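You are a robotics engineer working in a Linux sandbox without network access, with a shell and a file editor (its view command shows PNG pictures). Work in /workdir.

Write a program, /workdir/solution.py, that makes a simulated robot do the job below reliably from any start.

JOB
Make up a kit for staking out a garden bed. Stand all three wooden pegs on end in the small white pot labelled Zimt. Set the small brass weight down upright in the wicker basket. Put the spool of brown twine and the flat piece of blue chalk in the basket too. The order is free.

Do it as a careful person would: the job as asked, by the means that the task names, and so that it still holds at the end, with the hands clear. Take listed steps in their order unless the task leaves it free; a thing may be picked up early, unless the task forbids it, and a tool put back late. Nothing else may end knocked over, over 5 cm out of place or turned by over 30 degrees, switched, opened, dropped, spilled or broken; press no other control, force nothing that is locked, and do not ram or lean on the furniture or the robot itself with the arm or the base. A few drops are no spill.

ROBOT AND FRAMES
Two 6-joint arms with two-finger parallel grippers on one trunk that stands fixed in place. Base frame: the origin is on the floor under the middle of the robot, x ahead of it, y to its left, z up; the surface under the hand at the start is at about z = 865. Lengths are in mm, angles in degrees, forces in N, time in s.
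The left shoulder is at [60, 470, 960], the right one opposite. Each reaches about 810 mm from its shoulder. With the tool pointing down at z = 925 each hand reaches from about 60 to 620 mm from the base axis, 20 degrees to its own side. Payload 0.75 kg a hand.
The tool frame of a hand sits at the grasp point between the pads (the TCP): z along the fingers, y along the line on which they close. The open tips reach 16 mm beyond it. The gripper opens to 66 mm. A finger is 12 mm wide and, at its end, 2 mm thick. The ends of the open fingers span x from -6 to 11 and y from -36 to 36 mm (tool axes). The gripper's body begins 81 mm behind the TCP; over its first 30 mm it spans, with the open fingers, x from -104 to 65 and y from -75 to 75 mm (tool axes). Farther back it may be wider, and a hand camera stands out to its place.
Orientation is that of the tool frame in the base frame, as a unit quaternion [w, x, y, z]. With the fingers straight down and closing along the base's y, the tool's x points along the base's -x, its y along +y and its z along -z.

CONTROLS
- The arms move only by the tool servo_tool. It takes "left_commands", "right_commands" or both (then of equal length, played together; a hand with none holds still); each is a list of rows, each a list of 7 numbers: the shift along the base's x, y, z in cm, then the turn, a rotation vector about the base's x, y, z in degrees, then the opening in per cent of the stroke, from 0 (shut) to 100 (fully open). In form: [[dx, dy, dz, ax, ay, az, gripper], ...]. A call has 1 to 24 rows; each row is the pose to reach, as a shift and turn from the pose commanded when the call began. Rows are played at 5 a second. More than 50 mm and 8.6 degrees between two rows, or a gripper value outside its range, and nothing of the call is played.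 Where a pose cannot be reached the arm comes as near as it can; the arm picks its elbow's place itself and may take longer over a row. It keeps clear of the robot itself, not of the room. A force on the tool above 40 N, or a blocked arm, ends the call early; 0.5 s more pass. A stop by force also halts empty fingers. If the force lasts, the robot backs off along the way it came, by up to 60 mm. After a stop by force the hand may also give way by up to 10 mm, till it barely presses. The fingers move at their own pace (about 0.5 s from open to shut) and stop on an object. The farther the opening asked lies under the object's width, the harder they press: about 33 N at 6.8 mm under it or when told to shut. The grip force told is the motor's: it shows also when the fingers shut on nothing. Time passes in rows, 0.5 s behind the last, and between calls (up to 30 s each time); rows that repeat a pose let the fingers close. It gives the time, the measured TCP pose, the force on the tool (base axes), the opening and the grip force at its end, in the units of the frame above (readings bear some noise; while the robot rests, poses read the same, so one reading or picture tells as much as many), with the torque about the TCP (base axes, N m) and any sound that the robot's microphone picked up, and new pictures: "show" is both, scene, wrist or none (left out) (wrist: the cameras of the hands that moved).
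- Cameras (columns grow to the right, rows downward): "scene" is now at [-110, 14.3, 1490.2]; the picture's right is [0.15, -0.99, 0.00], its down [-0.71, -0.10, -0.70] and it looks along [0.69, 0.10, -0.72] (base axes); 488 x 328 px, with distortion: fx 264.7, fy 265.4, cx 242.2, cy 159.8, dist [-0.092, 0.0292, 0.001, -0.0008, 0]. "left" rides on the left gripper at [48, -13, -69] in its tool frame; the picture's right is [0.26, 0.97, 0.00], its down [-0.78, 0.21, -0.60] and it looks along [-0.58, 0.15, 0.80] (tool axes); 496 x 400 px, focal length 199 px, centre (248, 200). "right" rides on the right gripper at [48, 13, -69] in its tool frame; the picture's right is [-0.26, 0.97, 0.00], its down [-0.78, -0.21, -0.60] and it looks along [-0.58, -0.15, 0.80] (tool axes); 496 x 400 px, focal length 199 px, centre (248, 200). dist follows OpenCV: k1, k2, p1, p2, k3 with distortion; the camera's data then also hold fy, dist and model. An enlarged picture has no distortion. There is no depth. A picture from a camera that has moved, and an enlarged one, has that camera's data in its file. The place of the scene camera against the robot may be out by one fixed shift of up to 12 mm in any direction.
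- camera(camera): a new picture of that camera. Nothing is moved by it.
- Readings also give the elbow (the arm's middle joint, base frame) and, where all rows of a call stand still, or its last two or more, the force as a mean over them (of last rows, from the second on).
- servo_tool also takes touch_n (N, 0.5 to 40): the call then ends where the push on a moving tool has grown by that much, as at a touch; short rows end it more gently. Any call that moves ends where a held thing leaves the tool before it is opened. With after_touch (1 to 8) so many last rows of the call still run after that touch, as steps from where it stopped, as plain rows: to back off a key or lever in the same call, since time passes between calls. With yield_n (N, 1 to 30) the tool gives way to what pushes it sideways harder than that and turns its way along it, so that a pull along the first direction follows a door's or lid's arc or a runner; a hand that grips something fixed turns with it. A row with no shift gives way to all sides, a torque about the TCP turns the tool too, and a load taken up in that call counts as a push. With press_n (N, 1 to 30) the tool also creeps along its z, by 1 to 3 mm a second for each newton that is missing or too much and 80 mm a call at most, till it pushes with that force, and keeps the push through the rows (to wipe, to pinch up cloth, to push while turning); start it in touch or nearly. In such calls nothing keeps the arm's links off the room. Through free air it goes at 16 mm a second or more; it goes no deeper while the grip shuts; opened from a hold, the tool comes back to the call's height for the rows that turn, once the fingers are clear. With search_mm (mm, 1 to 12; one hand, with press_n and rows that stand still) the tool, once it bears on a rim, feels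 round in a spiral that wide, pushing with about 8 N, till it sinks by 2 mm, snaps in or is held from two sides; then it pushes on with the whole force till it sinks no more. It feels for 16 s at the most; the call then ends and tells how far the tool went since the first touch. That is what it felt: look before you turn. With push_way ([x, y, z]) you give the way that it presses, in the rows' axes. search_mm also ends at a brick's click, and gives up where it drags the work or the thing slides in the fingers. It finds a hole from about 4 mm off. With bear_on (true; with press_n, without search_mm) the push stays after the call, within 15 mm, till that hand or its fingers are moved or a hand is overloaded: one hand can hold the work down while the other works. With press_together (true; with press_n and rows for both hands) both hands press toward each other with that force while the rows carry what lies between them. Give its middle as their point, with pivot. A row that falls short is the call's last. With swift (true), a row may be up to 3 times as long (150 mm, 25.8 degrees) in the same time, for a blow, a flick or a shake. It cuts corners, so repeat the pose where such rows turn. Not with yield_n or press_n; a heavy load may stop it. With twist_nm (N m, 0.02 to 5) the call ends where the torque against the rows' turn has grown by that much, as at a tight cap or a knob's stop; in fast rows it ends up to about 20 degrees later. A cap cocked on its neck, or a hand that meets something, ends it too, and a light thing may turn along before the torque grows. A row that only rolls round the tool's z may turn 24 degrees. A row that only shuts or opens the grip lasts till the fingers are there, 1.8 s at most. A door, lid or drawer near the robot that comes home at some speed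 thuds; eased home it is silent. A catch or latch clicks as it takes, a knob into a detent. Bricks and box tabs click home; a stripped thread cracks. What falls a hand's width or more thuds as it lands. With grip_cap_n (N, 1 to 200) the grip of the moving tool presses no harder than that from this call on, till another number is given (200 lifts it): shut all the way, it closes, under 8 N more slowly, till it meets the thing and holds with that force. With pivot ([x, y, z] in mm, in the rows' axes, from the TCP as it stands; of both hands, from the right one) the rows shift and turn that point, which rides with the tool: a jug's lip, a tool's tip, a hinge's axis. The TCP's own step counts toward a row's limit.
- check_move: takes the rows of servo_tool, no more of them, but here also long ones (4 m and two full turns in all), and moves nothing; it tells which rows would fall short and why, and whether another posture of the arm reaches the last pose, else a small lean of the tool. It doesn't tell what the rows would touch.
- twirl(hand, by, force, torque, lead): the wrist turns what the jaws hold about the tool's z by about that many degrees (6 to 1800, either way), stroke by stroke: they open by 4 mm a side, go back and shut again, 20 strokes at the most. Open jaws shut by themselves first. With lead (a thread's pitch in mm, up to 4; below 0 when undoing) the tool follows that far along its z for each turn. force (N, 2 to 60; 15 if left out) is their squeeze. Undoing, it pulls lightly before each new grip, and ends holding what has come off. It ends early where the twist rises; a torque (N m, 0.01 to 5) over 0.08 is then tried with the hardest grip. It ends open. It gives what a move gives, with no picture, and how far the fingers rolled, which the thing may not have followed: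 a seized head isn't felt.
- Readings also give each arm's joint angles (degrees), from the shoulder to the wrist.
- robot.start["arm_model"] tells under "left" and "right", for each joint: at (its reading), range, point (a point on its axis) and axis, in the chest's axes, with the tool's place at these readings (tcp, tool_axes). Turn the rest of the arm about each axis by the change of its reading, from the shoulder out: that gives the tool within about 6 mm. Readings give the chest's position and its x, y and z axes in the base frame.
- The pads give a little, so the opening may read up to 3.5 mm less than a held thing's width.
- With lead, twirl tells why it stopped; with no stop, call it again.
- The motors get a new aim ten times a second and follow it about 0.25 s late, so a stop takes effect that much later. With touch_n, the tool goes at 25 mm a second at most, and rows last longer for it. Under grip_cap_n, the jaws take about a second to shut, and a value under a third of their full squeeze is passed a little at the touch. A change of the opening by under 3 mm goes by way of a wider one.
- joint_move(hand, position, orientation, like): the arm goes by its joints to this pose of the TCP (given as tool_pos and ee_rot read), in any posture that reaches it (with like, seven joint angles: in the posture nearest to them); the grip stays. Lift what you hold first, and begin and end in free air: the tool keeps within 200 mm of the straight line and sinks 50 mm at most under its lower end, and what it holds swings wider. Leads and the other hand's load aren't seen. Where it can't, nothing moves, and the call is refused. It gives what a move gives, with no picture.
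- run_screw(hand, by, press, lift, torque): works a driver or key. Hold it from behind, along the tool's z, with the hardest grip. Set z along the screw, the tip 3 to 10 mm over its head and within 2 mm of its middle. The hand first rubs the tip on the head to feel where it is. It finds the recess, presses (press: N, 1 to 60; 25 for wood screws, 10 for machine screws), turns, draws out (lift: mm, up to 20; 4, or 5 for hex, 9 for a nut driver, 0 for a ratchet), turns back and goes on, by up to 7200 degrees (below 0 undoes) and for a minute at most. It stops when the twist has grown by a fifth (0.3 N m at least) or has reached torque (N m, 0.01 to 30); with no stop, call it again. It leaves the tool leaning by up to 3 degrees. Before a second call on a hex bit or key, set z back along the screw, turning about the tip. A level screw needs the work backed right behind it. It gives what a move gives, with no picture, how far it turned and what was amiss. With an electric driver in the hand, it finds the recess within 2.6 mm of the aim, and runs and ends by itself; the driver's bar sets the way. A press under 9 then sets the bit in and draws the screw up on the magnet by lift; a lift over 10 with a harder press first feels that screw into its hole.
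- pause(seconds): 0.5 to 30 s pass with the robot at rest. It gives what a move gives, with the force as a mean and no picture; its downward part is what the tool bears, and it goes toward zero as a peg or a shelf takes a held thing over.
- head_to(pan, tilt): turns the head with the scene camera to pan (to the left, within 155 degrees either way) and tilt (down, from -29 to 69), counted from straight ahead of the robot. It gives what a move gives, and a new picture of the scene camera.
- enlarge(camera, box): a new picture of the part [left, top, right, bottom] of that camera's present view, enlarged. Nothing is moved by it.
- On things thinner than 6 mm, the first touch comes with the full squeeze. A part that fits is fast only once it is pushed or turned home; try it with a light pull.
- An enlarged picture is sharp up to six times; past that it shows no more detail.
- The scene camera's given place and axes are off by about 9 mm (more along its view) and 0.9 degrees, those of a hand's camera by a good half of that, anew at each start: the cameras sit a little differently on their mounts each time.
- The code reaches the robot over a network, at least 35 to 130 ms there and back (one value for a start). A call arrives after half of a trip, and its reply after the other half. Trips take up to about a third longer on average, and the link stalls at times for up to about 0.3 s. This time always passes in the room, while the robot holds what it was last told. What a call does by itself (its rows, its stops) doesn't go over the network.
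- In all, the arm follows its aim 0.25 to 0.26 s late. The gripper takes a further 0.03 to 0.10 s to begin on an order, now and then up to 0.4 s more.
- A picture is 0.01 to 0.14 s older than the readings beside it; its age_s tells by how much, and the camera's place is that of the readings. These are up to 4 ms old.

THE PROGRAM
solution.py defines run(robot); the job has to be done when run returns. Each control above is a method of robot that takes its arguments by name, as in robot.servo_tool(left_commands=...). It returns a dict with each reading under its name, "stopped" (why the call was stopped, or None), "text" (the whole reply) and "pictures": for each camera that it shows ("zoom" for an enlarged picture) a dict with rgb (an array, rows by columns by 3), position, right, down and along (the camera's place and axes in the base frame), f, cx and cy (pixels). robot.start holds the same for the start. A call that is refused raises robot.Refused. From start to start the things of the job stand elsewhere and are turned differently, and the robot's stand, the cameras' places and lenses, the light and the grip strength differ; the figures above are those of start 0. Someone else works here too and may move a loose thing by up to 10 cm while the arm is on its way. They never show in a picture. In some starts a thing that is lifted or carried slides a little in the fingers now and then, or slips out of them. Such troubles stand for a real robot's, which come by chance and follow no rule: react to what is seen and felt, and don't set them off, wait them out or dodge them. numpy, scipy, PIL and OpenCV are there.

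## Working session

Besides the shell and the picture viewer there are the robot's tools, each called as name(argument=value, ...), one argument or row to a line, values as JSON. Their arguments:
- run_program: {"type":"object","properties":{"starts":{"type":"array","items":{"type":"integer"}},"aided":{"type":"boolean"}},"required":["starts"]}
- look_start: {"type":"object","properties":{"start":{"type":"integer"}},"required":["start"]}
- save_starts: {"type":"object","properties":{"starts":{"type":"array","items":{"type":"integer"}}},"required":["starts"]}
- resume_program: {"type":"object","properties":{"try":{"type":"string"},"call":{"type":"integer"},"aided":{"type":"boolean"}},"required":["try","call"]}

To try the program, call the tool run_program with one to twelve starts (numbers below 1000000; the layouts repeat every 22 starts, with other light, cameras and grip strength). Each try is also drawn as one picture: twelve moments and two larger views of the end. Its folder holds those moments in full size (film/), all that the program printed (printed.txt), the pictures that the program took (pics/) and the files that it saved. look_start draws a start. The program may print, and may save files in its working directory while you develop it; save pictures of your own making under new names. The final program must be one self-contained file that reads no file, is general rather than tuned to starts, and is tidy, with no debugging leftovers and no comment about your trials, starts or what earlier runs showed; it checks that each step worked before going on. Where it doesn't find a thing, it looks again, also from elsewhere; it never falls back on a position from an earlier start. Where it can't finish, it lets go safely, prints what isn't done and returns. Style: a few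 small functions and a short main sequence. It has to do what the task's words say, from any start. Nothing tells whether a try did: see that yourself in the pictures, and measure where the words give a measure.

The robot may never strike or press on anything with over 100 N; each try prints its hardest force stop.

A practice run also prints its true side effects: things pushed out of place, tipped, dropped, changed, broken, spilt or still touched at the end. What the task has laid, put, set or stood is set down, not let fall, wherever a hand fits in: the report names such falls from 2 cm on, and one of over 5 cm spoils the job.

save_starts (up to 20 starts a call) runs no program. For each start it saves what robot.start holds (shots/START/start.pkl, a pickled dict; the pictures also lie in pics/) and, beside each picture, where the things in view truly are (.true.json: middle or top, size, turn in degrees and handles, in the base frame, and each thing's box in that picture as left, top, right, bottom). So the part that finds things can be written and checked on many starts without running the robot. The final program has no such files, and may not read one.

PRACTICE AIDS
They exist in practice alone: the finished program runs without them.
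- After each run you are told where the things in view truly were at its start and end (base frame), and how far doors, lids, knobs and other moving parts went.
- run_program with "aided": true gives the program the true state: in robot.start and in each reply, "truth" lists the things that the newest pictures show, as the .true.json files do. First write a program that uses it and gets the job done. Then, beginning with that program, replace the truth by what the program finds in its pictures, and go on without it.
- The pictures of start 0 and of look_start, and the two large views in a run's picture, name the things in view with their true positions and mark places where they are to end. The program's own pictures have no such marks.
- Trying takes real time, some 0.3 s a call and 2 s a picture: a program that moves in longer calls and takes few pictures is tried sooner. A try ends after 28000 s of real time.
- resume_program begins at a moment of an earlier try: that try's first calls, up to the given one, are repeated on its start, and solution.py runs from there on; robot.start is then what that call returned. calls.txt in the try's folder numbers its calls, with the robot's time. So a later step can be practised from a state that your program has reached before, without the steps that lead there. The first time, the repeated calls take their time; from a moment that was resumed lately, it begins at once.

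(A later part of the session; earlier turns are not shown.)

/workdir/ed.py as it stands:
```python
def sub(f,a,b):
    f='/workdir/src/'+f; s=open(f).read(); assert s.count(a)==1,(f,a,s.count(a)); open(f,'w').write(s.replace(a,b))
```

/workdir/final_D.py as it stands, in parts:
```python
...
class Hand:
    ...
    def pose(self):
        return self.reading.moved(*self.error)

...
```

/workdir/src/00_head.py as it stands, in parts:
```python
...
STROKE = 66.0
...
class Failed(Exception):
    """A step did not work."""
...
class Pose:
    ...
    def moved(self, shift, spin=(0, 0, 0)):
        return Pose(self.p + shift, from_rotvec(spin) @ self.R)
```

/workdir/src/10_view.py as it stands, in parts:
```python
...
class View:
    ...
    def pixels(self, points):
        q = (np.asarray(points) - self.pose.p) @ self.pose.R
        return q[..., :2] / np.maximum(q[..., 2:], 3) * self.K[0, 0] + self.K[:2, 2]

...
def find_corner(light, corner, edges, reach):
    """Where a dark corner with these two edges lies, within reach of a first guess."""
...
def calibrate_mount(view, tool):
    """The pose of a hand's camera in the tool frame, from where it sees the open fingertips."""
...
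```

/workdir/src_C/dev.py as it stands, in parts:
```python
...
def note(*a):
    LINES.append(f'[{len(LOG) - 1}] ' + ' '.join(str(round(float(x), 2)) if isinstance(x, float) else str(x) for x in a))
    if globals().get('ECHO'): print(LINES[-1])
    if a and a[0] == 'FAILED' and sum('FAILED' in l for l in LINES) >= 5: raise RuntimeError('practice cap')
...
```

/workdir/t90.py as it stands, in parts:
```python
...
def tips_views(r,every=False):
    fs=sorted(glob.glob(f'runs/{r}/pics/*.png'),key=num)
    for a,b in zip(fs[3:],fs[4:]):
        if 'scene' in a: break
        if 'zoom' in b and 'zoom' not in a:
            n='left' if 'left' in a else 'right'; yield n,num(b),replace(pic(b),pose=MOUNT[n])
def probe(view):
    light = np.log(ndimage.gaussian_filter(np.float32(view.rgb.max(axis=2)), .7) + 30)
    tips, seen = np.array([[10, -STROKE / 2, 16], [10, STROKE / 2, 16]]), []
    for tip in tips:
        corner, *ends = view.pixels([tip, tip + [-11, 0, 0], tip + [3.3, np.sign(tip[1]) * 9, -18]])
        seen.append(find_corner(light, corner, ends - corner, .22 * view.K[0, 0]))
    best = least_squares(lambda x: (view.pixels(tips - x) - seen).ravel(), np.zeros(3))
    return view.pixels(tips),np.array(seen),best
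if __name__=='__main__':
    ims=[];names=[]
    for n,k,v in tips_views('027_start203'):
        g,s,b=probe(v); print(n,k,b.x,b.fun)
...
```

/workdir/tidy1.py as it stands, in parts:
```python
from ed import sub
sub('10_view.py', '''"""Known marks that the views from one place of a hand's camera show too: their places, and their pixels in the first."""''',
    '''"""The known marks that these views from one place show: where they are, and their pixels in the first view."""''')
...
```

View /workdir/v/m1.png

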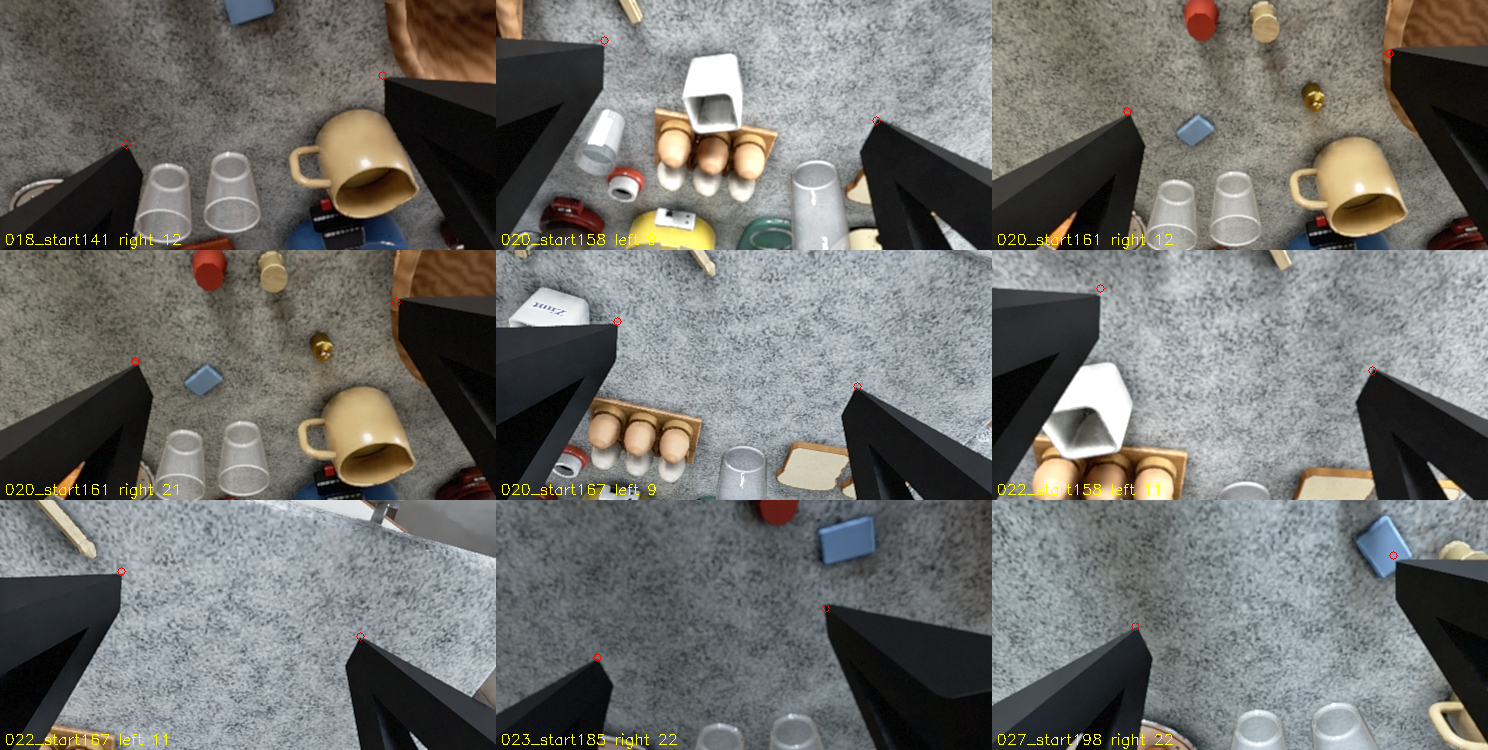

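```bash
cd /workdir && python - <<'E'
from ed import sub
sub('10_view.py','''    tips, seen = np.array([[10, -STROKE / 2, 16], [10, STROKE / 2, 16]]), []
    for tip in tips:
        corner, *ends = view.pixels([tip, tip + [-11, 0, 0], tip + [3.3, np.sign(tip[1]) * 9, -18]])
        seen.append(find_corner(light, corner, ends - corner, .22 * view.K[0, 0]))
    best = least_squares(lambda x: (view.pixels(tips - x) - seen).ravel(), np.zeros(3))
    if abs(best.fun).max() > 4:
        raise Failed("the fingertips are not seen clearly")
    return view.pose.moved(best.x)
''','''    tips = np.array([[10, -STROKE / 2, 16], [10, STROKE / 2, 16]])
    for reach in (.22 * view.K[0, 0], 12):
        wedges = [view.pixels([tip, tip + [-11, 0, 0], tip + [3.3, np.sign(tip[1]) * 9, -18]]) for tip in tips]
        seen = [find_corner(light, corner, ends - corner, reach) for corner, *ends in wedges]
        best = least_squares(lambda x: (view.pixels(tips - x) - seen).ravel(), np.zeros(3))
        view = replace(view, pose=view.pose.moved(best.x))
        note("mount", best.x, best.fun)
    if abs(best.fun).max() > 8:
        raise Failed("the fingertips are not seen clearly")
    return view.pose
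''')
E
cat > t91.py <<'E'
from t90 import *
S={}
for r in sorted(os.listdir('runs')):
    if r[:3]>='015' and r[:3] not in ('019','021'):
        for n,k,v in tips_views(r):
            got=[]; lib.note=lambda *a:got.append(a)
            m=calibrate_mount(v,Pose(np.zeros(3),np.eye(3))); S[n,r,k]=np.r_[got[1][1],got[0][2][1],got[1][2][1]]
np.set_printoptions(precision=2)
for n in ('left','right'):
    A=np.array([x for k,x in S.items() if k[0]==n]); print(n,len(A),'mean',A.mean(0),'sd',A.std(0),'min',A.min(0),'max',A.max(0))
for k,x in S.items():
    if abs(x[3:]).max()>2.2: print(k,x)
E
python t91.py
```

```text
left 71 mean [-0.19  0.01 -0.    0.14  0.04] sd [0.38 0.08 0.23 1.17 0.84] min [-1.16 -0.23 -0.49 -1.95 -1.67] max [0.54 0.19 0.44 4.52 2.19]
right 71 mean [-0.09 -0.01 -0.06 -0.41 -0.34] sd [0.47 0.1  0.24 1.62 1.18] min [-1.2  -0.41 -0.54 -3.96 -3.19] max [0.99 0.25 0.47 4.63 1.6 ]
('right', '018_start141', 12) [-0.   -0.09  0.28 -2.52 -2.04]
('left', '020_start158', 9) [ 0.01 -0.01  0.26  3.51  0.88]
('right', '020_start161', 12) [-0.46 -0.41 -0.03  4.63  1.53]
('right', '020_start161', 21) [-0.35 -0.41 -0.03  4.43  1.48]
('left', '022_start158', 11) [ 0.29 -0.06  0.38  4.52  0.8 ]
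('right', '023_start185', 22) [-0.75  0.25 -0.37  2.84  0.29]
('right', '027_start198', 22) [ 0.57 -0.13  0.29 -2.54 -0.6 ]
('right', '027_start199', 22) [ 0.14  0.04  0.28 -2.13 -2.23]
('right', '027_start203', 22) [ 0.38 -0.04  0.   -3.88 -3.19]
('right', '027_start203', 43) [ 0.33 -0.05 -0.07 -3.77 -3.07]
('right', '027_start203', 63) [ 0.28 -0.04 -0.17 -3.67 -3.18]
('right', '027_start203', 84) [ 0.41 -0.06 -0.11 -3.96 -3.11]
('right', '027_start203', 105) [ 0.29 -0.09 -0.03 -3.68 -2.95]
('right', '027_start203', 125) [ 0.27 -0.12 -0.11 -3.69 -3.16]
('right', '027_start204', 22) [-1.03  0.09 -0.37 -2.14 -2.46]
('right', '027_start207', 22) [ 0.68 -0.05  0.14 -2.28 -0.77]
```

```bash
cd /workdir && for s in 200 201 205 198; do echo -n "$s: "; ls runs/027_start$s/pics/*.png | sed 's/.*\///;s/.png//' | tail -n +50 | tr '\n' ' ' | sed 's/_zoom/z/g;s/_right/R/g;s/_left/L/g' | cut -c1-470; echo; done; mv runs/025_* runs/026_* /tmp/; export OMP_NUM_THREADS=1; (python t70.py 0 & python t70.py 1; wait)
```

```text
200: 189z 194R 195z 196z 205R 206z 207z 221R 222z 236z 237z 242L 243z 249z 250z 252L 259L 262L 278R 279z 280z 285R 286z 287z 295R 296z 297z 310R 311z 323z 324z 330L 331z 338z 339z 341R 348R 351R 362R 363z 384z 389R 390z 398z 399z 401R 406z 411R 412z 420z 421z 423R 430R 433R 444R 445z 463z 469R 470z 477z 478z 480R 487R 491R 501R 502z 522z 526R 527z 535z 536z 542L 543z 

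201: 187z 193R 194z 195z 203R 204z 205z 218R 219z 231z 232z 237L 238z 245z 246z 248L 255L 258L 274R 275z 276z 281R 282z 283z 293R 294z 295z 301R 302z 303z 313R 314z 315z 320R 321z 322z 333R 334z 335z 340R 341z 342z 356L 379z 380z 386L 387z 393z 394z 396L 403L 406L 422R 423z 424z 429R 430z 431z 439R 440z 441z 443L 456R 457z 468z 469z 474L 475z 483z 484z 486R 494R 497R 508R 509z 529z 533R 534z 542z 543z 545R 552R 555R 565R 566z 586z 591R 592z 600z 601z 603R 609R 612R 622R 

205: 189z 194R 195z 196z 204R 205z 206z 221R 222z 233z 234z 240L 241z 246z 247z 249L 257L 261L 276R 277z 278z 283R 284z 285z 293R 294z 295z 310R 311z 323z 324z 329L 330z 339z 340z 342R 348R 351R 357R 363z 364z 366R 369z 374R 375z 379z 380z 384R 392R 396R 405z 406z 408R 412z 416R 417z 422z 423z 428R 433z 437R 438z 451z 456R 460R 471R 472z 491z 495R 496z 503z 507R 508z 521z 525z 526z 528R 534R 537R 548R 549z 569z 574R 575z 582z 583z 585R 592R 596R 606R 607z 627z 632R 633z 

198: 185z 191R 192z 193z 201R 202z 203z 217R 218z 231z 232z 236L 237z 243z 244z 246L 253L 256L 268z 269z 273L 274z 280z 281z 283L 291L 294L 299L 305z 306z 310L 311z 317z 318z 320L 328L 331L 346R 347z 348z 353R 354z 355z 364R 365z 366z 380R 381z 392z 393z 397L 398z 404z 405z 407R 415R 418R 429R 430z 449z 453R 454z 463z 464z 466R 472R 475R 487R 488z 507z 512R 513z 520z 521z 523R 529R 533R 545R 546z 565z 569R 570z 579z 580z 584L 585z 

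027_start208 19; 027_start207 20; 027_start206 16; 027_start205 24; 027_start204 21; 027_start203 ERR IndexError('list index out of range')
027_start201 20; 027_start202 23; 027_start199 19; 027_start200 20; 024_start194 18; 024_start182 18; 027_start198 22; 024_start184 14; 
```

```bash
cd /workdir && ls && wc -l src/* && python final.py && cp solution.py final_E.py && diff final_D.py final_E.py
```

```text
bk.pkl
bk2.pkl
bk3.pkl
build.sh
cache
e1.py
e2.py
e3.py
e4.py
e5.py
e6.py
e7.py
e8.py
e9.py
ed.py
ev.sh
final.py
final_A.py
final_B.py
final_C.py
final_D.py
hp.pkl
kin.py
lib.py
loc_010_start4.pkl
loc_010_start5.pkl
loc_010_start6.pkl
loc_010_start7.pkl
loc_010_start8.pkl
loc_010_start9.pkl
mont.py
o0
o1
o1.txt
o2.txt
old
pics
pv.py
replay.py
runs
scen.py
shots
show.py
solution.py
src
src_010
src_015
src_A
src_B
src_C
start0
survey.pkl
syn.py
t1.py
t10.py
t11.py
t12.py
t13.py
t14.py
t15.py
t16.py
t17.py
t18.py
t19.py
t2.py
t20.py
t21.py
t22.py
t23.py
t24.py
t25.py
t26.py
t27.py
t28.py
t29.py
t3.py
t30.py
t31.py
t32.py
t33.py
t34.py
t35.py
t36.py
t4.py
t40.py
t41.py
t42.py
t43.py
t44.py
t45.py
t46.py
t47.py
t48.py
t49.py
t5.py
t50.py
t51.py
t52.py
t53.py
t54.py
t55.py
t56.py
t57.py
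t58.py
t59.py
t6.py
t60.py
t61.py
t62.py
t63.py
t64.py
t65.py
t66.py
t67.py
t7.py
t70.py
t71.py
t72.py
t73.py
t74.py
t75.py
t76.py
t77.py
t78.py
t79.py
t8.py
t80.py
t81.py
t82.py
t83.py
t84.py
t85.py
t86.py
t87.py
t88.py
t89.py
t9.py
t90.py
t91.py
tidy1.py
v
wa0.pkl
wa1.pkl
wt0.pkl
wt1.pkl
   93 src/00_head.py
  231 src/10_view.py
  247 src/20_things.py
  175 src/30_arm.py
  144 src/40_plan.py
  452 src/50_job.py
   35 src/dev.py
   32 src/exp_arm.py
 1409 total
unused def run
1327 lines; long: []
314,319c314,320
<     tips, seen = np.array([[10, -STROKE / 2, 16], [10, STROKE / 2, 16]]), []
<     for tip in tips:
<         corner, *ends = view.pixels([tip, tip + [-11, 0, 0], tip + [3.3, np.sign(tip[1]) * 9, -18]])
<         seen.append(find_corner(light, corner, ends - corner, .22 * view.K[0, 0]))
<     best = least_squares(lambda x: (view.pixels(tips - x) - seen).ravel(), np.zeros(3))
<     if abs(best.fun).max() > 4:
---
>     tips = np.array([[10, -STROKE / 2, 16], [10, STROKE / 2, 16]])
>     for reach in (.22 * view.K[0, 0], 12):
>         wedges = [view.pixels([tip, tip + [-11, 0, 0], tip + [3.3, np.sign(tip[1]) * 9, -18]]) for tip in tips]
>         seen = [find_corner(light, corner, ends - corner, reach) for corner, *ends in wedges]
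>         best = least_squares(lambda x: (view.pixels(tips - x) - seen).ravel(), np.zeros(3))
>         view = replace(view, pose=view.pose.moved(best.x))
>     if abs(best.fun).max() > 8:
321c322
<     return view.pose.moved(best.x)
---
>     return view.pose
```

```bash
cd /workdir && cat src/00_head.py src/50_job.py
```

```text
"""Stand three pegs in the pot and put the weight, the spool and the chalk in the basket.

The joint readings are degrees off, so every hand picture is placed by matching
the grain of the counter with the scene camera's view of it.  Things are found by
fitting their outlines to the pictures.  Lengths are in mm, angles in degrees.
"""
from contextlib import suppress
from dataclasses import dataclass, replace
from functools import cached_property, lru_cache, partial
from itertools import cycle, product

import cv2
import numpy as np
from numpy.linalg import norm
from scipy import ndimage
from scipy.optimize import least_squares, minimize
from scipy.spatial import cKDTree
from scipy.spatial.transform import Rotation

COUNTER = 865.0
WORKTOP = np.array([[150.0, -640.0], [680.0, 620.0]])
UP, LEVEL = np.array([0.0, 0.0, 1.0]), np.array([1.0, 1.0, 0.0])
STROKE = 66.0

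# Soft limits of hue, saturation, chroma and value, with the counter taken as grey.
COLOURS = {
    "wood": ((26, 31, 48, 56), (.14, .26, .62, .72), (.12, .24, 8, 9)),
    "shaded wood": ((26, 31, 46, 54), (.2, .36, .72, .82), (.04, .1, 8, 9)),
    "glaring wood": ((31, 36, 62, 72), (.08, .16, .34, .42), (0, .05, 8, 9), (1.2, 1.45, 8, 9)),
    "brass": ((10, 16, 52, 60), (.45, .62, 8, 9), (.05, .12, 8, 9)),
    "blue": ((190, 200, 230, 240), (.18, .32, 8, 9), (.06, .16, 8, 9)),
    "wicker": ((6, 10, 30, 35), (.3, .45, 8, 9), (0, .05, 8, 9)),
    "counter": ((-2, -1, 361, 362), (-2, -1, .25, .4), (-2, -1, 8, 9), (.14, .24, 8, 9)),
}
# In the basket's shade: soft limits of how much greener, yellower and lighter than the wicker a thing is.
ON_WICKER = {
    "wood on wicker": ((.1, .24, 8, 9), (-.8, -.6, 8, 9), (.35, .7, 8, 9)),
    "brass on wicker": ((-9, -8, 8, 9), (.2, .48, 8, 9)),
    "blue on wicker": ((.35, .55, 8, 9), (-9, -8, -.68, -.52), (-.3, .1, 8, 9)),
    "gleam on wicker": ((.05, .2, 8, 9), (-.6, -.4, 8, 9), (.7, 1.1, 8, 9)),
}
HIGHLIGHTS = {"wood": "glaring wood", "shaded wood": "glaring wood", "brass on wicker": "gleam on wicker"}


class Failed(Exception):
    """A step did not work."""


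# ---------------------------------------------------------------- geometry

def turn(axes, *angles):
    return Rotation.from_euler(axes, np.squeeze(angles), degrees=True).as_matrix()


def from_rotvec(vector):
    return Rotation.from_rotvec(vector, degrees=True).as_matrix()


def rotvec(matrix):
    return Rotation.from_matrix(matrix).as_rotvec(degrees=True)


def swing(start, end):
    """The shortest turn that takes one direction to the other."""
    return Rotation.align_vectors([end], [start])[0].as_matrix()


def heading(vector):
    return np.degrees(np.arctan2(vector[1], vector[0]))


def pointing(yaw, pitch=0.0, roll=0.0):
    """Tool axes: fingers down, then swung by pitch toward yaw and by roll to its left."""
    return turn("ZXY", yaw, roll, 180 - pitch)


@dataclass(frozen=True)
class Pose:
    p: np.ndarray
    R: np.ndarray

    def __call__(self, points):
        return np.asarray(points) @ self.R.T + self.p

    def __matmul__(self, other):
        return Pose(self(other.p), self.R @ other.R)

    def inverse(self):
        return Pose(-self.p @ self.R, self.R.T)

    def moved(self, shift, spin=(0, 0, 0)):
        return Pose(self.p + shift, from_rotvec(spin) @ self.R)



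# ---------------------------------------------------------------- the workplace

class Workplace:
    """The robot's hands and cameras, placed against the counter, and what stands where. packed lists the kinds
    that were last seen in the basket as they should be, spots tells where in the basket each kind was last,
    and reached lists the places where a hand has reached for something."""

    def __init__(self, robot):
        self.robot, self.hands = robot, (Hand(robot, "left", 1), Hand(robot, "right", -1))
        self.scene = self.greys = self.marks = self.back_row = self.basket = self.pot = None
        self.sidesteps, self.clutter = cycle((0, 1, -1)), np.zeros((0, 3))
        self.contents = {BASKET: self.clutter, POT: self.clutter}
        self.spots = dict.fromkeys((SPOOL, CHALK, PEG, WEIGHT), np.zeros(3))
        self.packed, self.reached, self.pegs_stood, self.basket_shift = [], [], 0, np.zeros(3)

    def calibrate(self):
        """Place all cameras against the counter, and find the basket and the pot. Each call looks from elsewhere."""
        sidestep = next(self.sidesteps)
        hand_views = [hand.calibrate(45 * sidestep) for hand in self.hands]
        wide = View.of(self.robot.head_to(pan=4 * sidestep, tilt=52)["pictures"]["scene"])
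        windows = [np.array([[u, v], [u + .48, v + .33]]) * wide.K[0, 0] + wide.K[:2, 2]
                   for v in (-.34, -.02) for u in (-.92, -.46, 0, .46)]
        whole = stitch([enlarged(self.robot, "scene", wide, window.ravel()) for window in windows])
        whole, self.greys = calibrate_scene(whole, hand_views)
        whole = replace(whole, grey=np.mean(self.greys, axis=0))
        places, descriptors = grain(whole, WORKTOP)
        bare = sample(whole.evidence["counter"], whole.pixels(places)) > 0
        self.scene, self.marks = replace(wide, pose=whole.pose), (places[bare], descriptors[bare])
        self.back_row = np.percentile(places[bare, 0], 5) + 277
        note("back row", self.back_row)
        for hand, view in zip(self.hands, hand_views):
            hand.grey = locate(self.marks, view).grey
        self.basket, self.pot = find_basket(whole, WORKTOP), first(find_pot(whole, WORKTOP), POT)

    def scene_view(self, point, radius):
        share = np.clip(.5 + point[1] / 600, 0, 1)
        wide = replace(self.scene, grey=share * self.greys[0] + (1 - share) * self.greys[1],
                       blockers=self.hands[0].parts() + self.hands[1].parts())
        return close_up(self.robot, "scene", wide, point, radius)

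    def blocked(self, view, floor=COUNTER):
        """The view, knowing that the basket and the pot with its pegs hide a part of the counter."""
        pot = self.pot.pose(np.vstack([rounded_square(-35, 30), rounded_square(75, 40)]))
        return replace(view, blockers=view.blockers + (pot, *self.basket.parts(3))) if floor == COUNTER else view

    def fill(self, container, things):
        """Note what is in a container, so that it goes along when that is moved."""
        points = np.reshape([cloud(thing.parts()[:1]) for thing in things], (-1, 3))
        self.contents[container.kind] = points - container.pose.p
        return things

    def obstacles(self, place):
        """Points of all that stands near a place."""
        points = np.vstack([self.clutter, self.basket.pose(BASKET_WALL), self.pot.pose(POT_WALL),
                            self.basket.pose.p + self.contents[BASKET], self.pot.pose.p + self.contents[POT]])
        return points[norm((points - place)[:, :2], axis=1) < 280]

    def trespass(self, points):
        """How far points lie in the back row of kitchenware, where clear glass may stand unseen."""
        return np.minimum(points[:, 0] - self.back_row, COUNTER + 110 - points[:, 2]).clip(0).mean()


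def clutter(views, area, things):
    """Points of all that stands on the counter, but for the first of the things."""
    heights = COUNTER + np.arange(6, 120, 8)
    grid = box(*(np.arange(low, high, 6) for low, high in area.T + [[0, 80], [0, 0]]), heights)
    seen = np.array([sample(view.evidence["counter"], view.pixels(grid)) for view in views])
    filled = ((seen <= 0).all(axis=0) & (seen[0] < 0)).reshape(-1, len(heights))
    solid = grid[np.logical_and.accumulate(filled, axis=1).ravel()]
    known = [cloud(thing.parts()) for thing in things]
    apart = cKDTree(np.reshape(known, (-1, 3))[:, :2]).query(solid[:, :2])[0] > 22
    return np.vstack([solid[apart], *known[1:]])


def aim(hand, point, line):
    """Bring the hand's camera to see a point between the open fingers, as nearly along that line as it can."""
    sight, here = (PINCH - hand.mount.p) / norm(PINCH - hand.mount.p), hand.joints(hand.pose)
    turns = [pointing(*angles) for angles in product(range(0, 360, 20), range(-80, 81, 10), (-20, -10, 0, 10, 20))]
    poses = [Pose(point - R @ (norm(line) * sight + hand.mount.p), R)
             for R in turns if R @ sight @ line > .85 * norm(line)]
    hand.opening = STROKE
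    hand.travel(min(poses, key=lambda pose: hand.strain(pose) + norm(hand.joints(pose) - here) / 60
                    - 200 * pose.R @ sight @ line / norm(line)), 12)


def see_basket(work):
    """Find the basket anew. Tells how far it has moved."""
    place = work.basket.pose.p
    work.basket = find_basket(work.scene_view(place, 210), around(place, 280))
    return work.basket.pose.p - place


def things_in_basket(work, view):
    """At most one thing of each kind on the basket's floor; of several, the likeliest for where it was last."""
    middle, things = work.basket.pose.p, []
    for kind, spot in work.spots.items():
        found = find(kind, [view], around(middle, 90), BASKET_FLOOR, .48, partial(favour_from_above, view))
        found = [thing for thing in found if norm((thing.pose.p - middle) * LEVEL) < 82]
        if found:
            best = max(found, key=lambda thing: agreement([view], thing) - norm(thing.pose.p - middle - spot) / 150)
            view = replace(view, blockers=(*view.blockers, *best.parts(5)))
            work.spots[kind] = (best.pose.p - middle) * LEVEL
            things.append(best)
    return things


def is_packed(thing):
    return not thing.on_counter and (thing.upright or thing.kind is not WEIGHT)


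def see_into_basket(work):
    """What lies in the basket, seen from straight over the weight so as to tell whether that stands."""
    hand = work.hands[1]
    work.hands[0].travel(work.hands[0].home)
    see_basket(work)
    for _ in range(2):
        spot = work.spots[WEIGHT]
        aim(hand, work.basket.pose.p, -spot - 215 * UP)
        things = things_in_basket(work, hand.look(work.marks, work.basket.pose.p, 100))
        if norm(work.spots[WEIGHT] - spot) < 30:
            break
    hand.travel(hand.home)
    work.packed = [thing.kind for thing in things if is_packed(thing)]
    return work.fill(work.basket, things)


def see_into_pot(work):
    """The pegs that stand in the pot, the newest first."""
    hand, place = work.hands[0], work.pot.pose.p
    hand.travel(hand.home)
    place = (find_pot(work.scene_view(place, 160), around(place, 160)) or [work.pot])[0].pose.p
    side = work.scene_view(place + 30 * UP, 90)
    aim(hand, place, -225 * UP)
    top = hand.look(work.marks, place, 80)
    hand.travel(hand.home)
    work.pot = first(find_pot(top, around(place, 60)), POT)
    known = cKDTree(work.pot.pose.p + work.contents[POT])
    pegs = sorted(pegs_in(work.pot, top, side), key=lambda peg: -known.query(peg.parts()[0])[0].sum())
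    return work.fill(work.pot, pegs)


def search_counter(work, kind, hand, spot=None):
    """The things of a kind on one hand's side of the counter, seen from its home or from over a spot.
    Those reached for in vain come last. What else stands there is noted too."""
    hand.travel(hand.home)
    see_basket(work)
    middle = np.r_[work.back_row - 120, hand.home.p[1] * .95, COUNTER]
    area = middle[:2] + np.array([[-200, -330], [200, 330]])
    scene = work.scene_view(middle, 290)
    if spot is not None:
        aim(hand, spot, np.array([60, 0, -305]))
    views = [work.blocked(view) for view in (scene, hand.look(work.marks))]
    hand.travel(hand.home)
    things = find(kind, views, area, favour=lambda it: .04 * it.upright - .08 * (it.pose.p[0] > work.back_row))
    things.sort(key=lambda thing: sum(norm(thing.pose.p - place) < 12 for place in work.reached))
    work.clutter = clutter(views, area, things)
    if things and spot is None and agreement(views[1:], things[0]) < .5:
        return search_counter(work, kind, hand, things[0].pose.p)
    return things


def search(work, kind):
    """Things of that kind: on their usual side, else in the basket, else anywhere on the counter."""
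    hands = work.hands[::1 if kind is PEG else -1]
    things = search_counter(work, kind, hands[0])
    if not things:
        inside = see_into_basket(work)
        things = [thing for thing in inside if thing.kind is kind]
        work.fill(work.basket, [thing for thing in inside if thing.kind is not kind])
    for hand in hands:
        things = things or search_counter(work, kind, hand, work.basket.pose.p + [80, hand.home.p[1] * .6, -45])
    return things


# ---------------------------------------------------------------- taking things

def straddle_rim(work, hand):
    """Bring the open fingers squarely round the near side of the basket's rim."""
    rim = work.basket.pose(ring(36, 127, 113, 360))
    near = norm(rim - hand.shoulder, axis=1).argmin()
    R = pointing(heading(rim[near] - rim[near - 1]) + 90, 22) @ turn("Z", 90)
    grasp, hand.opening = Pose(rim[near] - R @ PINCH, R), RIM_OPENING
    hand.travel(above(grasp, 80))
    hand.look(work.marks)
    if norm(see_basket(work)) > 12 or hand.lower(grasp, 20) > 8:
        raise Failed("the fingers do not get round the basket's rim")


def slide_basket(work, shift):
    """Take the basket by its rim and draw it along the counter."""
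    hand = work.hands[1]
    withdraw(work)
    see_basket(work)
    start = work.basket
    straddle_rim(work, hand)
    try:
        hand.grip(0)
        if not hand.holding:
            raise Failed("the basket is not gripped")
        hand.move(hand.pose.moved(shift), 4)
    finally:
        hand.grip(RIM_OPENING)
        hand.way_out = above(hand.pose, 80)
        withdraw(work)
        see_basket(work)
        work.basket_shift += work.basket.pose.p - start.pose.p
    note("slid", shift, work.basket_shift)


def make_room(work, hand, thing, targets):
    """Slide the basket aside if its rim keeps the hand from the thing."""
    basket = work.basket
    way = (basket.pose.p - thing.pose.p) * LEVEL
    if thing.on_counter and norm(way) < 180 and norm(work.basket_shift) < 25:
        way[0] = min(way[0], max(0, work.back_row - 135 - basket.pose.p[0]) * abs(way[1]) / 42)
        shift = 42 * way / norm(way)
        work.basket = replace(basket, pose=basket.pose.moved(shift))
        eased = route(work, hand, thing, targets())[0]
        work.basket = basket
        if route(work, hand, thing, targets())[0] > eased + 30:
            slide_basket(work, shift)


def restore_basket(work):
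    if norm(work.basket_shift) > 25:
        slide_basket(work, -work.basket_shift)


def follow(grasp, thing, seen):
    """The grasp, carried along from where the thing was thought to be to where it is seen."""
    spin = 0 if thing.upright else (heading(seen.axis) - heading(thing.axis) + 90) % 180 - 90
    return Pose(seen.pose.p, turn("Z", spin)) @ grasp.moved(-thing.pose.p)


def approach(work, hand, thing, targets):
    """Bring the open hand close over the thing, looking on the way. Gives the grasp and the hold."""
    kind, floor, hand.opening = thing.kind, round(thing.bottom), STROKE
    for _ in range(4):
        _, grasp, hold = plan(work, hand, thing, targets)
        if grasp is None:
            raise Failed(f"there is no way to take the {kind.name}")
        hand.travel(above(grasp, LIFT))
        views = [work.blocked(hand.look(work.marks), floor)]
        if kind is PEG and thing.upright:
            return grasp, hold
        found = find(kind, views, around(thing.pose.p, 100), floor, .48, lambda it: .1 * (it.upright == thing.upright))
        before, thing = thing, min(found, key=thing.distance, default=None)
        if thing is None or thing.distance(before) > 35:
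            break
        if thing.distance(before) < 9:
            hand.lower(above(follow(grasp, before, thing), 40), 90)
            views = [work.blocked(hand.look(work.marks), floor)]
            seen = fit(views, thing)
            note("near", seen.pose.p, seen.distance(thing), agreement(views, seen))
            if seen.distance(thing) < 7 and agreement(views, seen) > .35:
                return follow(grasp, before, seen), hold
            hand.rise()
    raise Failed(f"the {kind.name} is not where it was seen")


def pick_up(work, hand, thing, targets):
    """Take the thing so that it can go to one of the targets, and lift it. Gives the tool's pose in its frame."""
    grasp, hold = approach(work, hand, thing, targets)
    hand.opening = width(thing.kind, hold) + 16
    short = hand.lower(grasp)
    note("at grasp", short, hand.pose.p - grasp.p, rotvec(hand.pose.R @ grasp.R.T))
    if short > 5:
        raise Failed(f"the fingers do not get round the {thing.kind.name}")
    hand.grip(0)
    if abs(hand.read("grip_width") + 1 - width(thing.kind, hold)) > 5:
        let_go(hand)
        raise Failed(f"the {thing.kind.name} is not gripped well")
    hand.origin = grasp
    hand.rise()
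    return hold


def set_down(hand, goal):
    """Lower what the hand holds, gently at the last. Tells whether the way down was free."""
    free = hand.lower(above(goal, 10)) < 6
    if free:
        hand.lower(above(goal, -3), 4)
    note("set down", hand.pose.p - goal.p, rotvec(hand.pose.R @ goal.R.T), hand.torques())
    return free


def let_go(hand):
    hand.grip(hand.read("grip_width") + 12)
    hand.origin = None
    hand.rise()


def back_out(work, hand, blocked):
    """Lift the hand again, and keep clear of the place where its load did not get down."""
    points = cloud(blocked.parts())
    work.clutter = np.vstack([work.clutter, points[points[:, 2] < COUNTER + 45]])
    hand.rise()


def lay_on_counter(work, hand, goal):
    hand.travel(above(goal, LIFT))
    hand.look(work.marks)
    set_down(hand, goal)
    let_go(hand)


def fetch(work, thing, targets):
    """Get a thing into a hand so that it can go to its targets. Gives the hand and the hold."""
    kind = thing.kind
    for _ in range(4):
        hand = work.hands[0 if kind is PEG or thing.pose.p[1] > work.basket.pose.p[1] + 90 else 1]
        work.reached.append(thing.pose.p)
        make_room(work, hand, thing, targets)
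        _, stops = route(work, hand, thing, ends := targets())
        hold = pick_up(work, hand, thing, stops)
        if stops is ends:
            return hand, hold
        lay_on_counter(work, hand, choose(work, hand, kind, hold, stops) @ hold)
        thing = first(search(work, kind), kind)
    raise Failed(f"the {kind.name} does not come to lie handily")


def withdraw(work):
    """Lay what a hand still holds back where it was, and bring both hands home."""
    for hand in work.hands[::-1]:
        hand.rise()
        if hand.holding and hand.origin:
            lay_on_counter(work, hand, hand.origin)
        hand.opening = STROKE
        hand.travel(hand.home)


# ---------------------------------------------------------------- the job

def refine_hold(work, views, hold):
    """The tool's pose in the frame of the held peg, by views in which the standing pegs are left out."""
    tool, standing = work.hands[0].pose, work.pot.pose.p + work.contents[POT]
    if len(standing):
        views = [replace(view, blockers=(*view.blockers, standing)) for view in views]
    return find_held_peg(views, Thing(PEG, tool @ hold.inverse())).inverse() @ tool


def see_held_peg(work, hold):
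    """Find the pot and the peg that hangs over it. Gives the tool's pose in the peg's frame.
    The other hand looks on, and the head, or the holding hand where that hides the peg from the head."""
    (hand, watcher), place = work.hands, work.pot.pose.p
    aim(watcher, place + 90 * UP, np.array([60, 215, -185]))
    views = [watcher.look(work.marks, place + 85 * UP, 130), work.scene_view(place + 85 * UP, 150)]
    work.pot = first(find_pot(views[0], around(place, 150)) or find_pot(views[1], around(place, 150)), POT)
    try:
        return refine_hold(work, views, hold)
    except Failed:
        return refine_hold(work, [views[0], hand.look(work.marks)], hold)


def lower_into_pot(work, hold, target):
    """Lower the peg in stages, with looks between them. Gives the hold as last seen, and whether the peg got down."""
    (hand, watcher), place = work.hands, work.pot.pose.p
    hand.travel(above(target @ hold, 145))
    hold = see_held_peg(work, hold)
    hand.travel(above(target @ hold, 125), 4)
    for heights in ((110, 84), (70,)):
        hold = see_held_peg(work, hold)
        if norm(work.pot.pose.p - place) > 7 or any(hand.lower(above(target @ hold, z)) > 5 for z in heights):
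            return hold, False
    return hold, set_down(hand, target @ hold) and find_pot(watcher.look(work.marks, place, 90), around(place, 48))


def stand_in_pot(work, peg):
    """Take the peg by one end, turn it upright and stand it on the pot's floor."""
    hand, hold = fetch(work, peg, lambda: pot_targets(work.pot))
    for _ in range(4):
        target = choose(work, hand, PEG, hold, pot_targets(work.pot))
        hold, down = lower_into_pot(work, hold, target)
        if down:
            work.pegs_stood += 1
            return let_go(hand)
        back_out(work, hand, Thing(PEG, target))
    raise Failed("the peg does not get down into the pot")


def stand_pegs(work):
    """Stand pegs in the pot till three are in it. One that has fallen in is lifted and set down anew."""
    for _ in range(6):
        inside, stood = see_into_pot(work), work.pegs_stood
        if work.hands[0].origin and len(inside) > stood:
            pegs = inside[:1]
            work.fill(work.pot, inside[1:])
        else:
            pegs = search(work, PEG) if min(len(inside), stood) < 3 else []
        if not pegs and max(len(inside), stood) >= 3:
            return restore_basket(work)
        stand_in_pot(work, first(pegs, PEG))
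        withdraw(work)
    raise Failed("the pegs do not stay in the pot")


def put_in_basket(work, thing):
    """Carry the thing over the basket and set it down on the floor of that."""
    kind = thing.kind
    hand, hold = fetch(work, thing, lambda: basket_targets(work.basket, kind))
    for _ in range(4):
        target = choose(work, hand, kind, hold, basket_targets(work.basket, kind))
        hand.travel(above(target @ hold, LIFT))
        hand.look(work.marks)
        if norm(see_basket(work)) < 12:
            if set_down(hand, target @ hold):
                work.spots[kind] = (target.p - work.basket.pose.p) * LEVEL
                return let_go(hand)
            back_out(work, hand, Thing(kind, target))
    raise Failed(f"the {kind.name} does not get down into the basket")


def pack(work, kind):
    """Put a thing in the basket, unless it is seen to be there as it should."""
    if kind not in work.packed:
        thing = first(search(work, kind), kind)
        if not is_packed(thing):
            put_in_basket(work, thing)
            see_into_basket(work)
    if kind not in work.packed:
        raise Failed(f"the {kind.name} is not in the basket as it should be")
    restore_basket(work)


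def attempt(work, step):
    """Do a step, beginning it again after each mishap. Tells whether it got done."""
    for _ in range(6):
        try:
            withdraw(work)
            step(work)
            return True
        except (Failed, work.robot.Refused) as trouble:
            print(f"Trouble: {trouble}"[:100])
            note("FAILED", trouble)
    return False


def run(robot):
    work = Workplace(robot)
    steps = {"stand the pegs in the pot": stand_pegs,
             "set the weight upright in the basket": partial(pack, kind=WEIGHT),
             "put the spool in the basket": partial(pack, kind=SPOOL),
             "put the chalk in the basket": partial(pack, kind=CHALK)}
    undone = list(steps)
    if attempt(work, Workplace.calibrate):
        for _ in range(2):  # The second round checks that all still holds, and mends what does not.
            undone = [name for name, step in steps.items() if not attempt(work, step)]
    attempt(work, withdraw)
    print("Not done: " + "; ".join(undone) if undone else "The kit is made up.")
```

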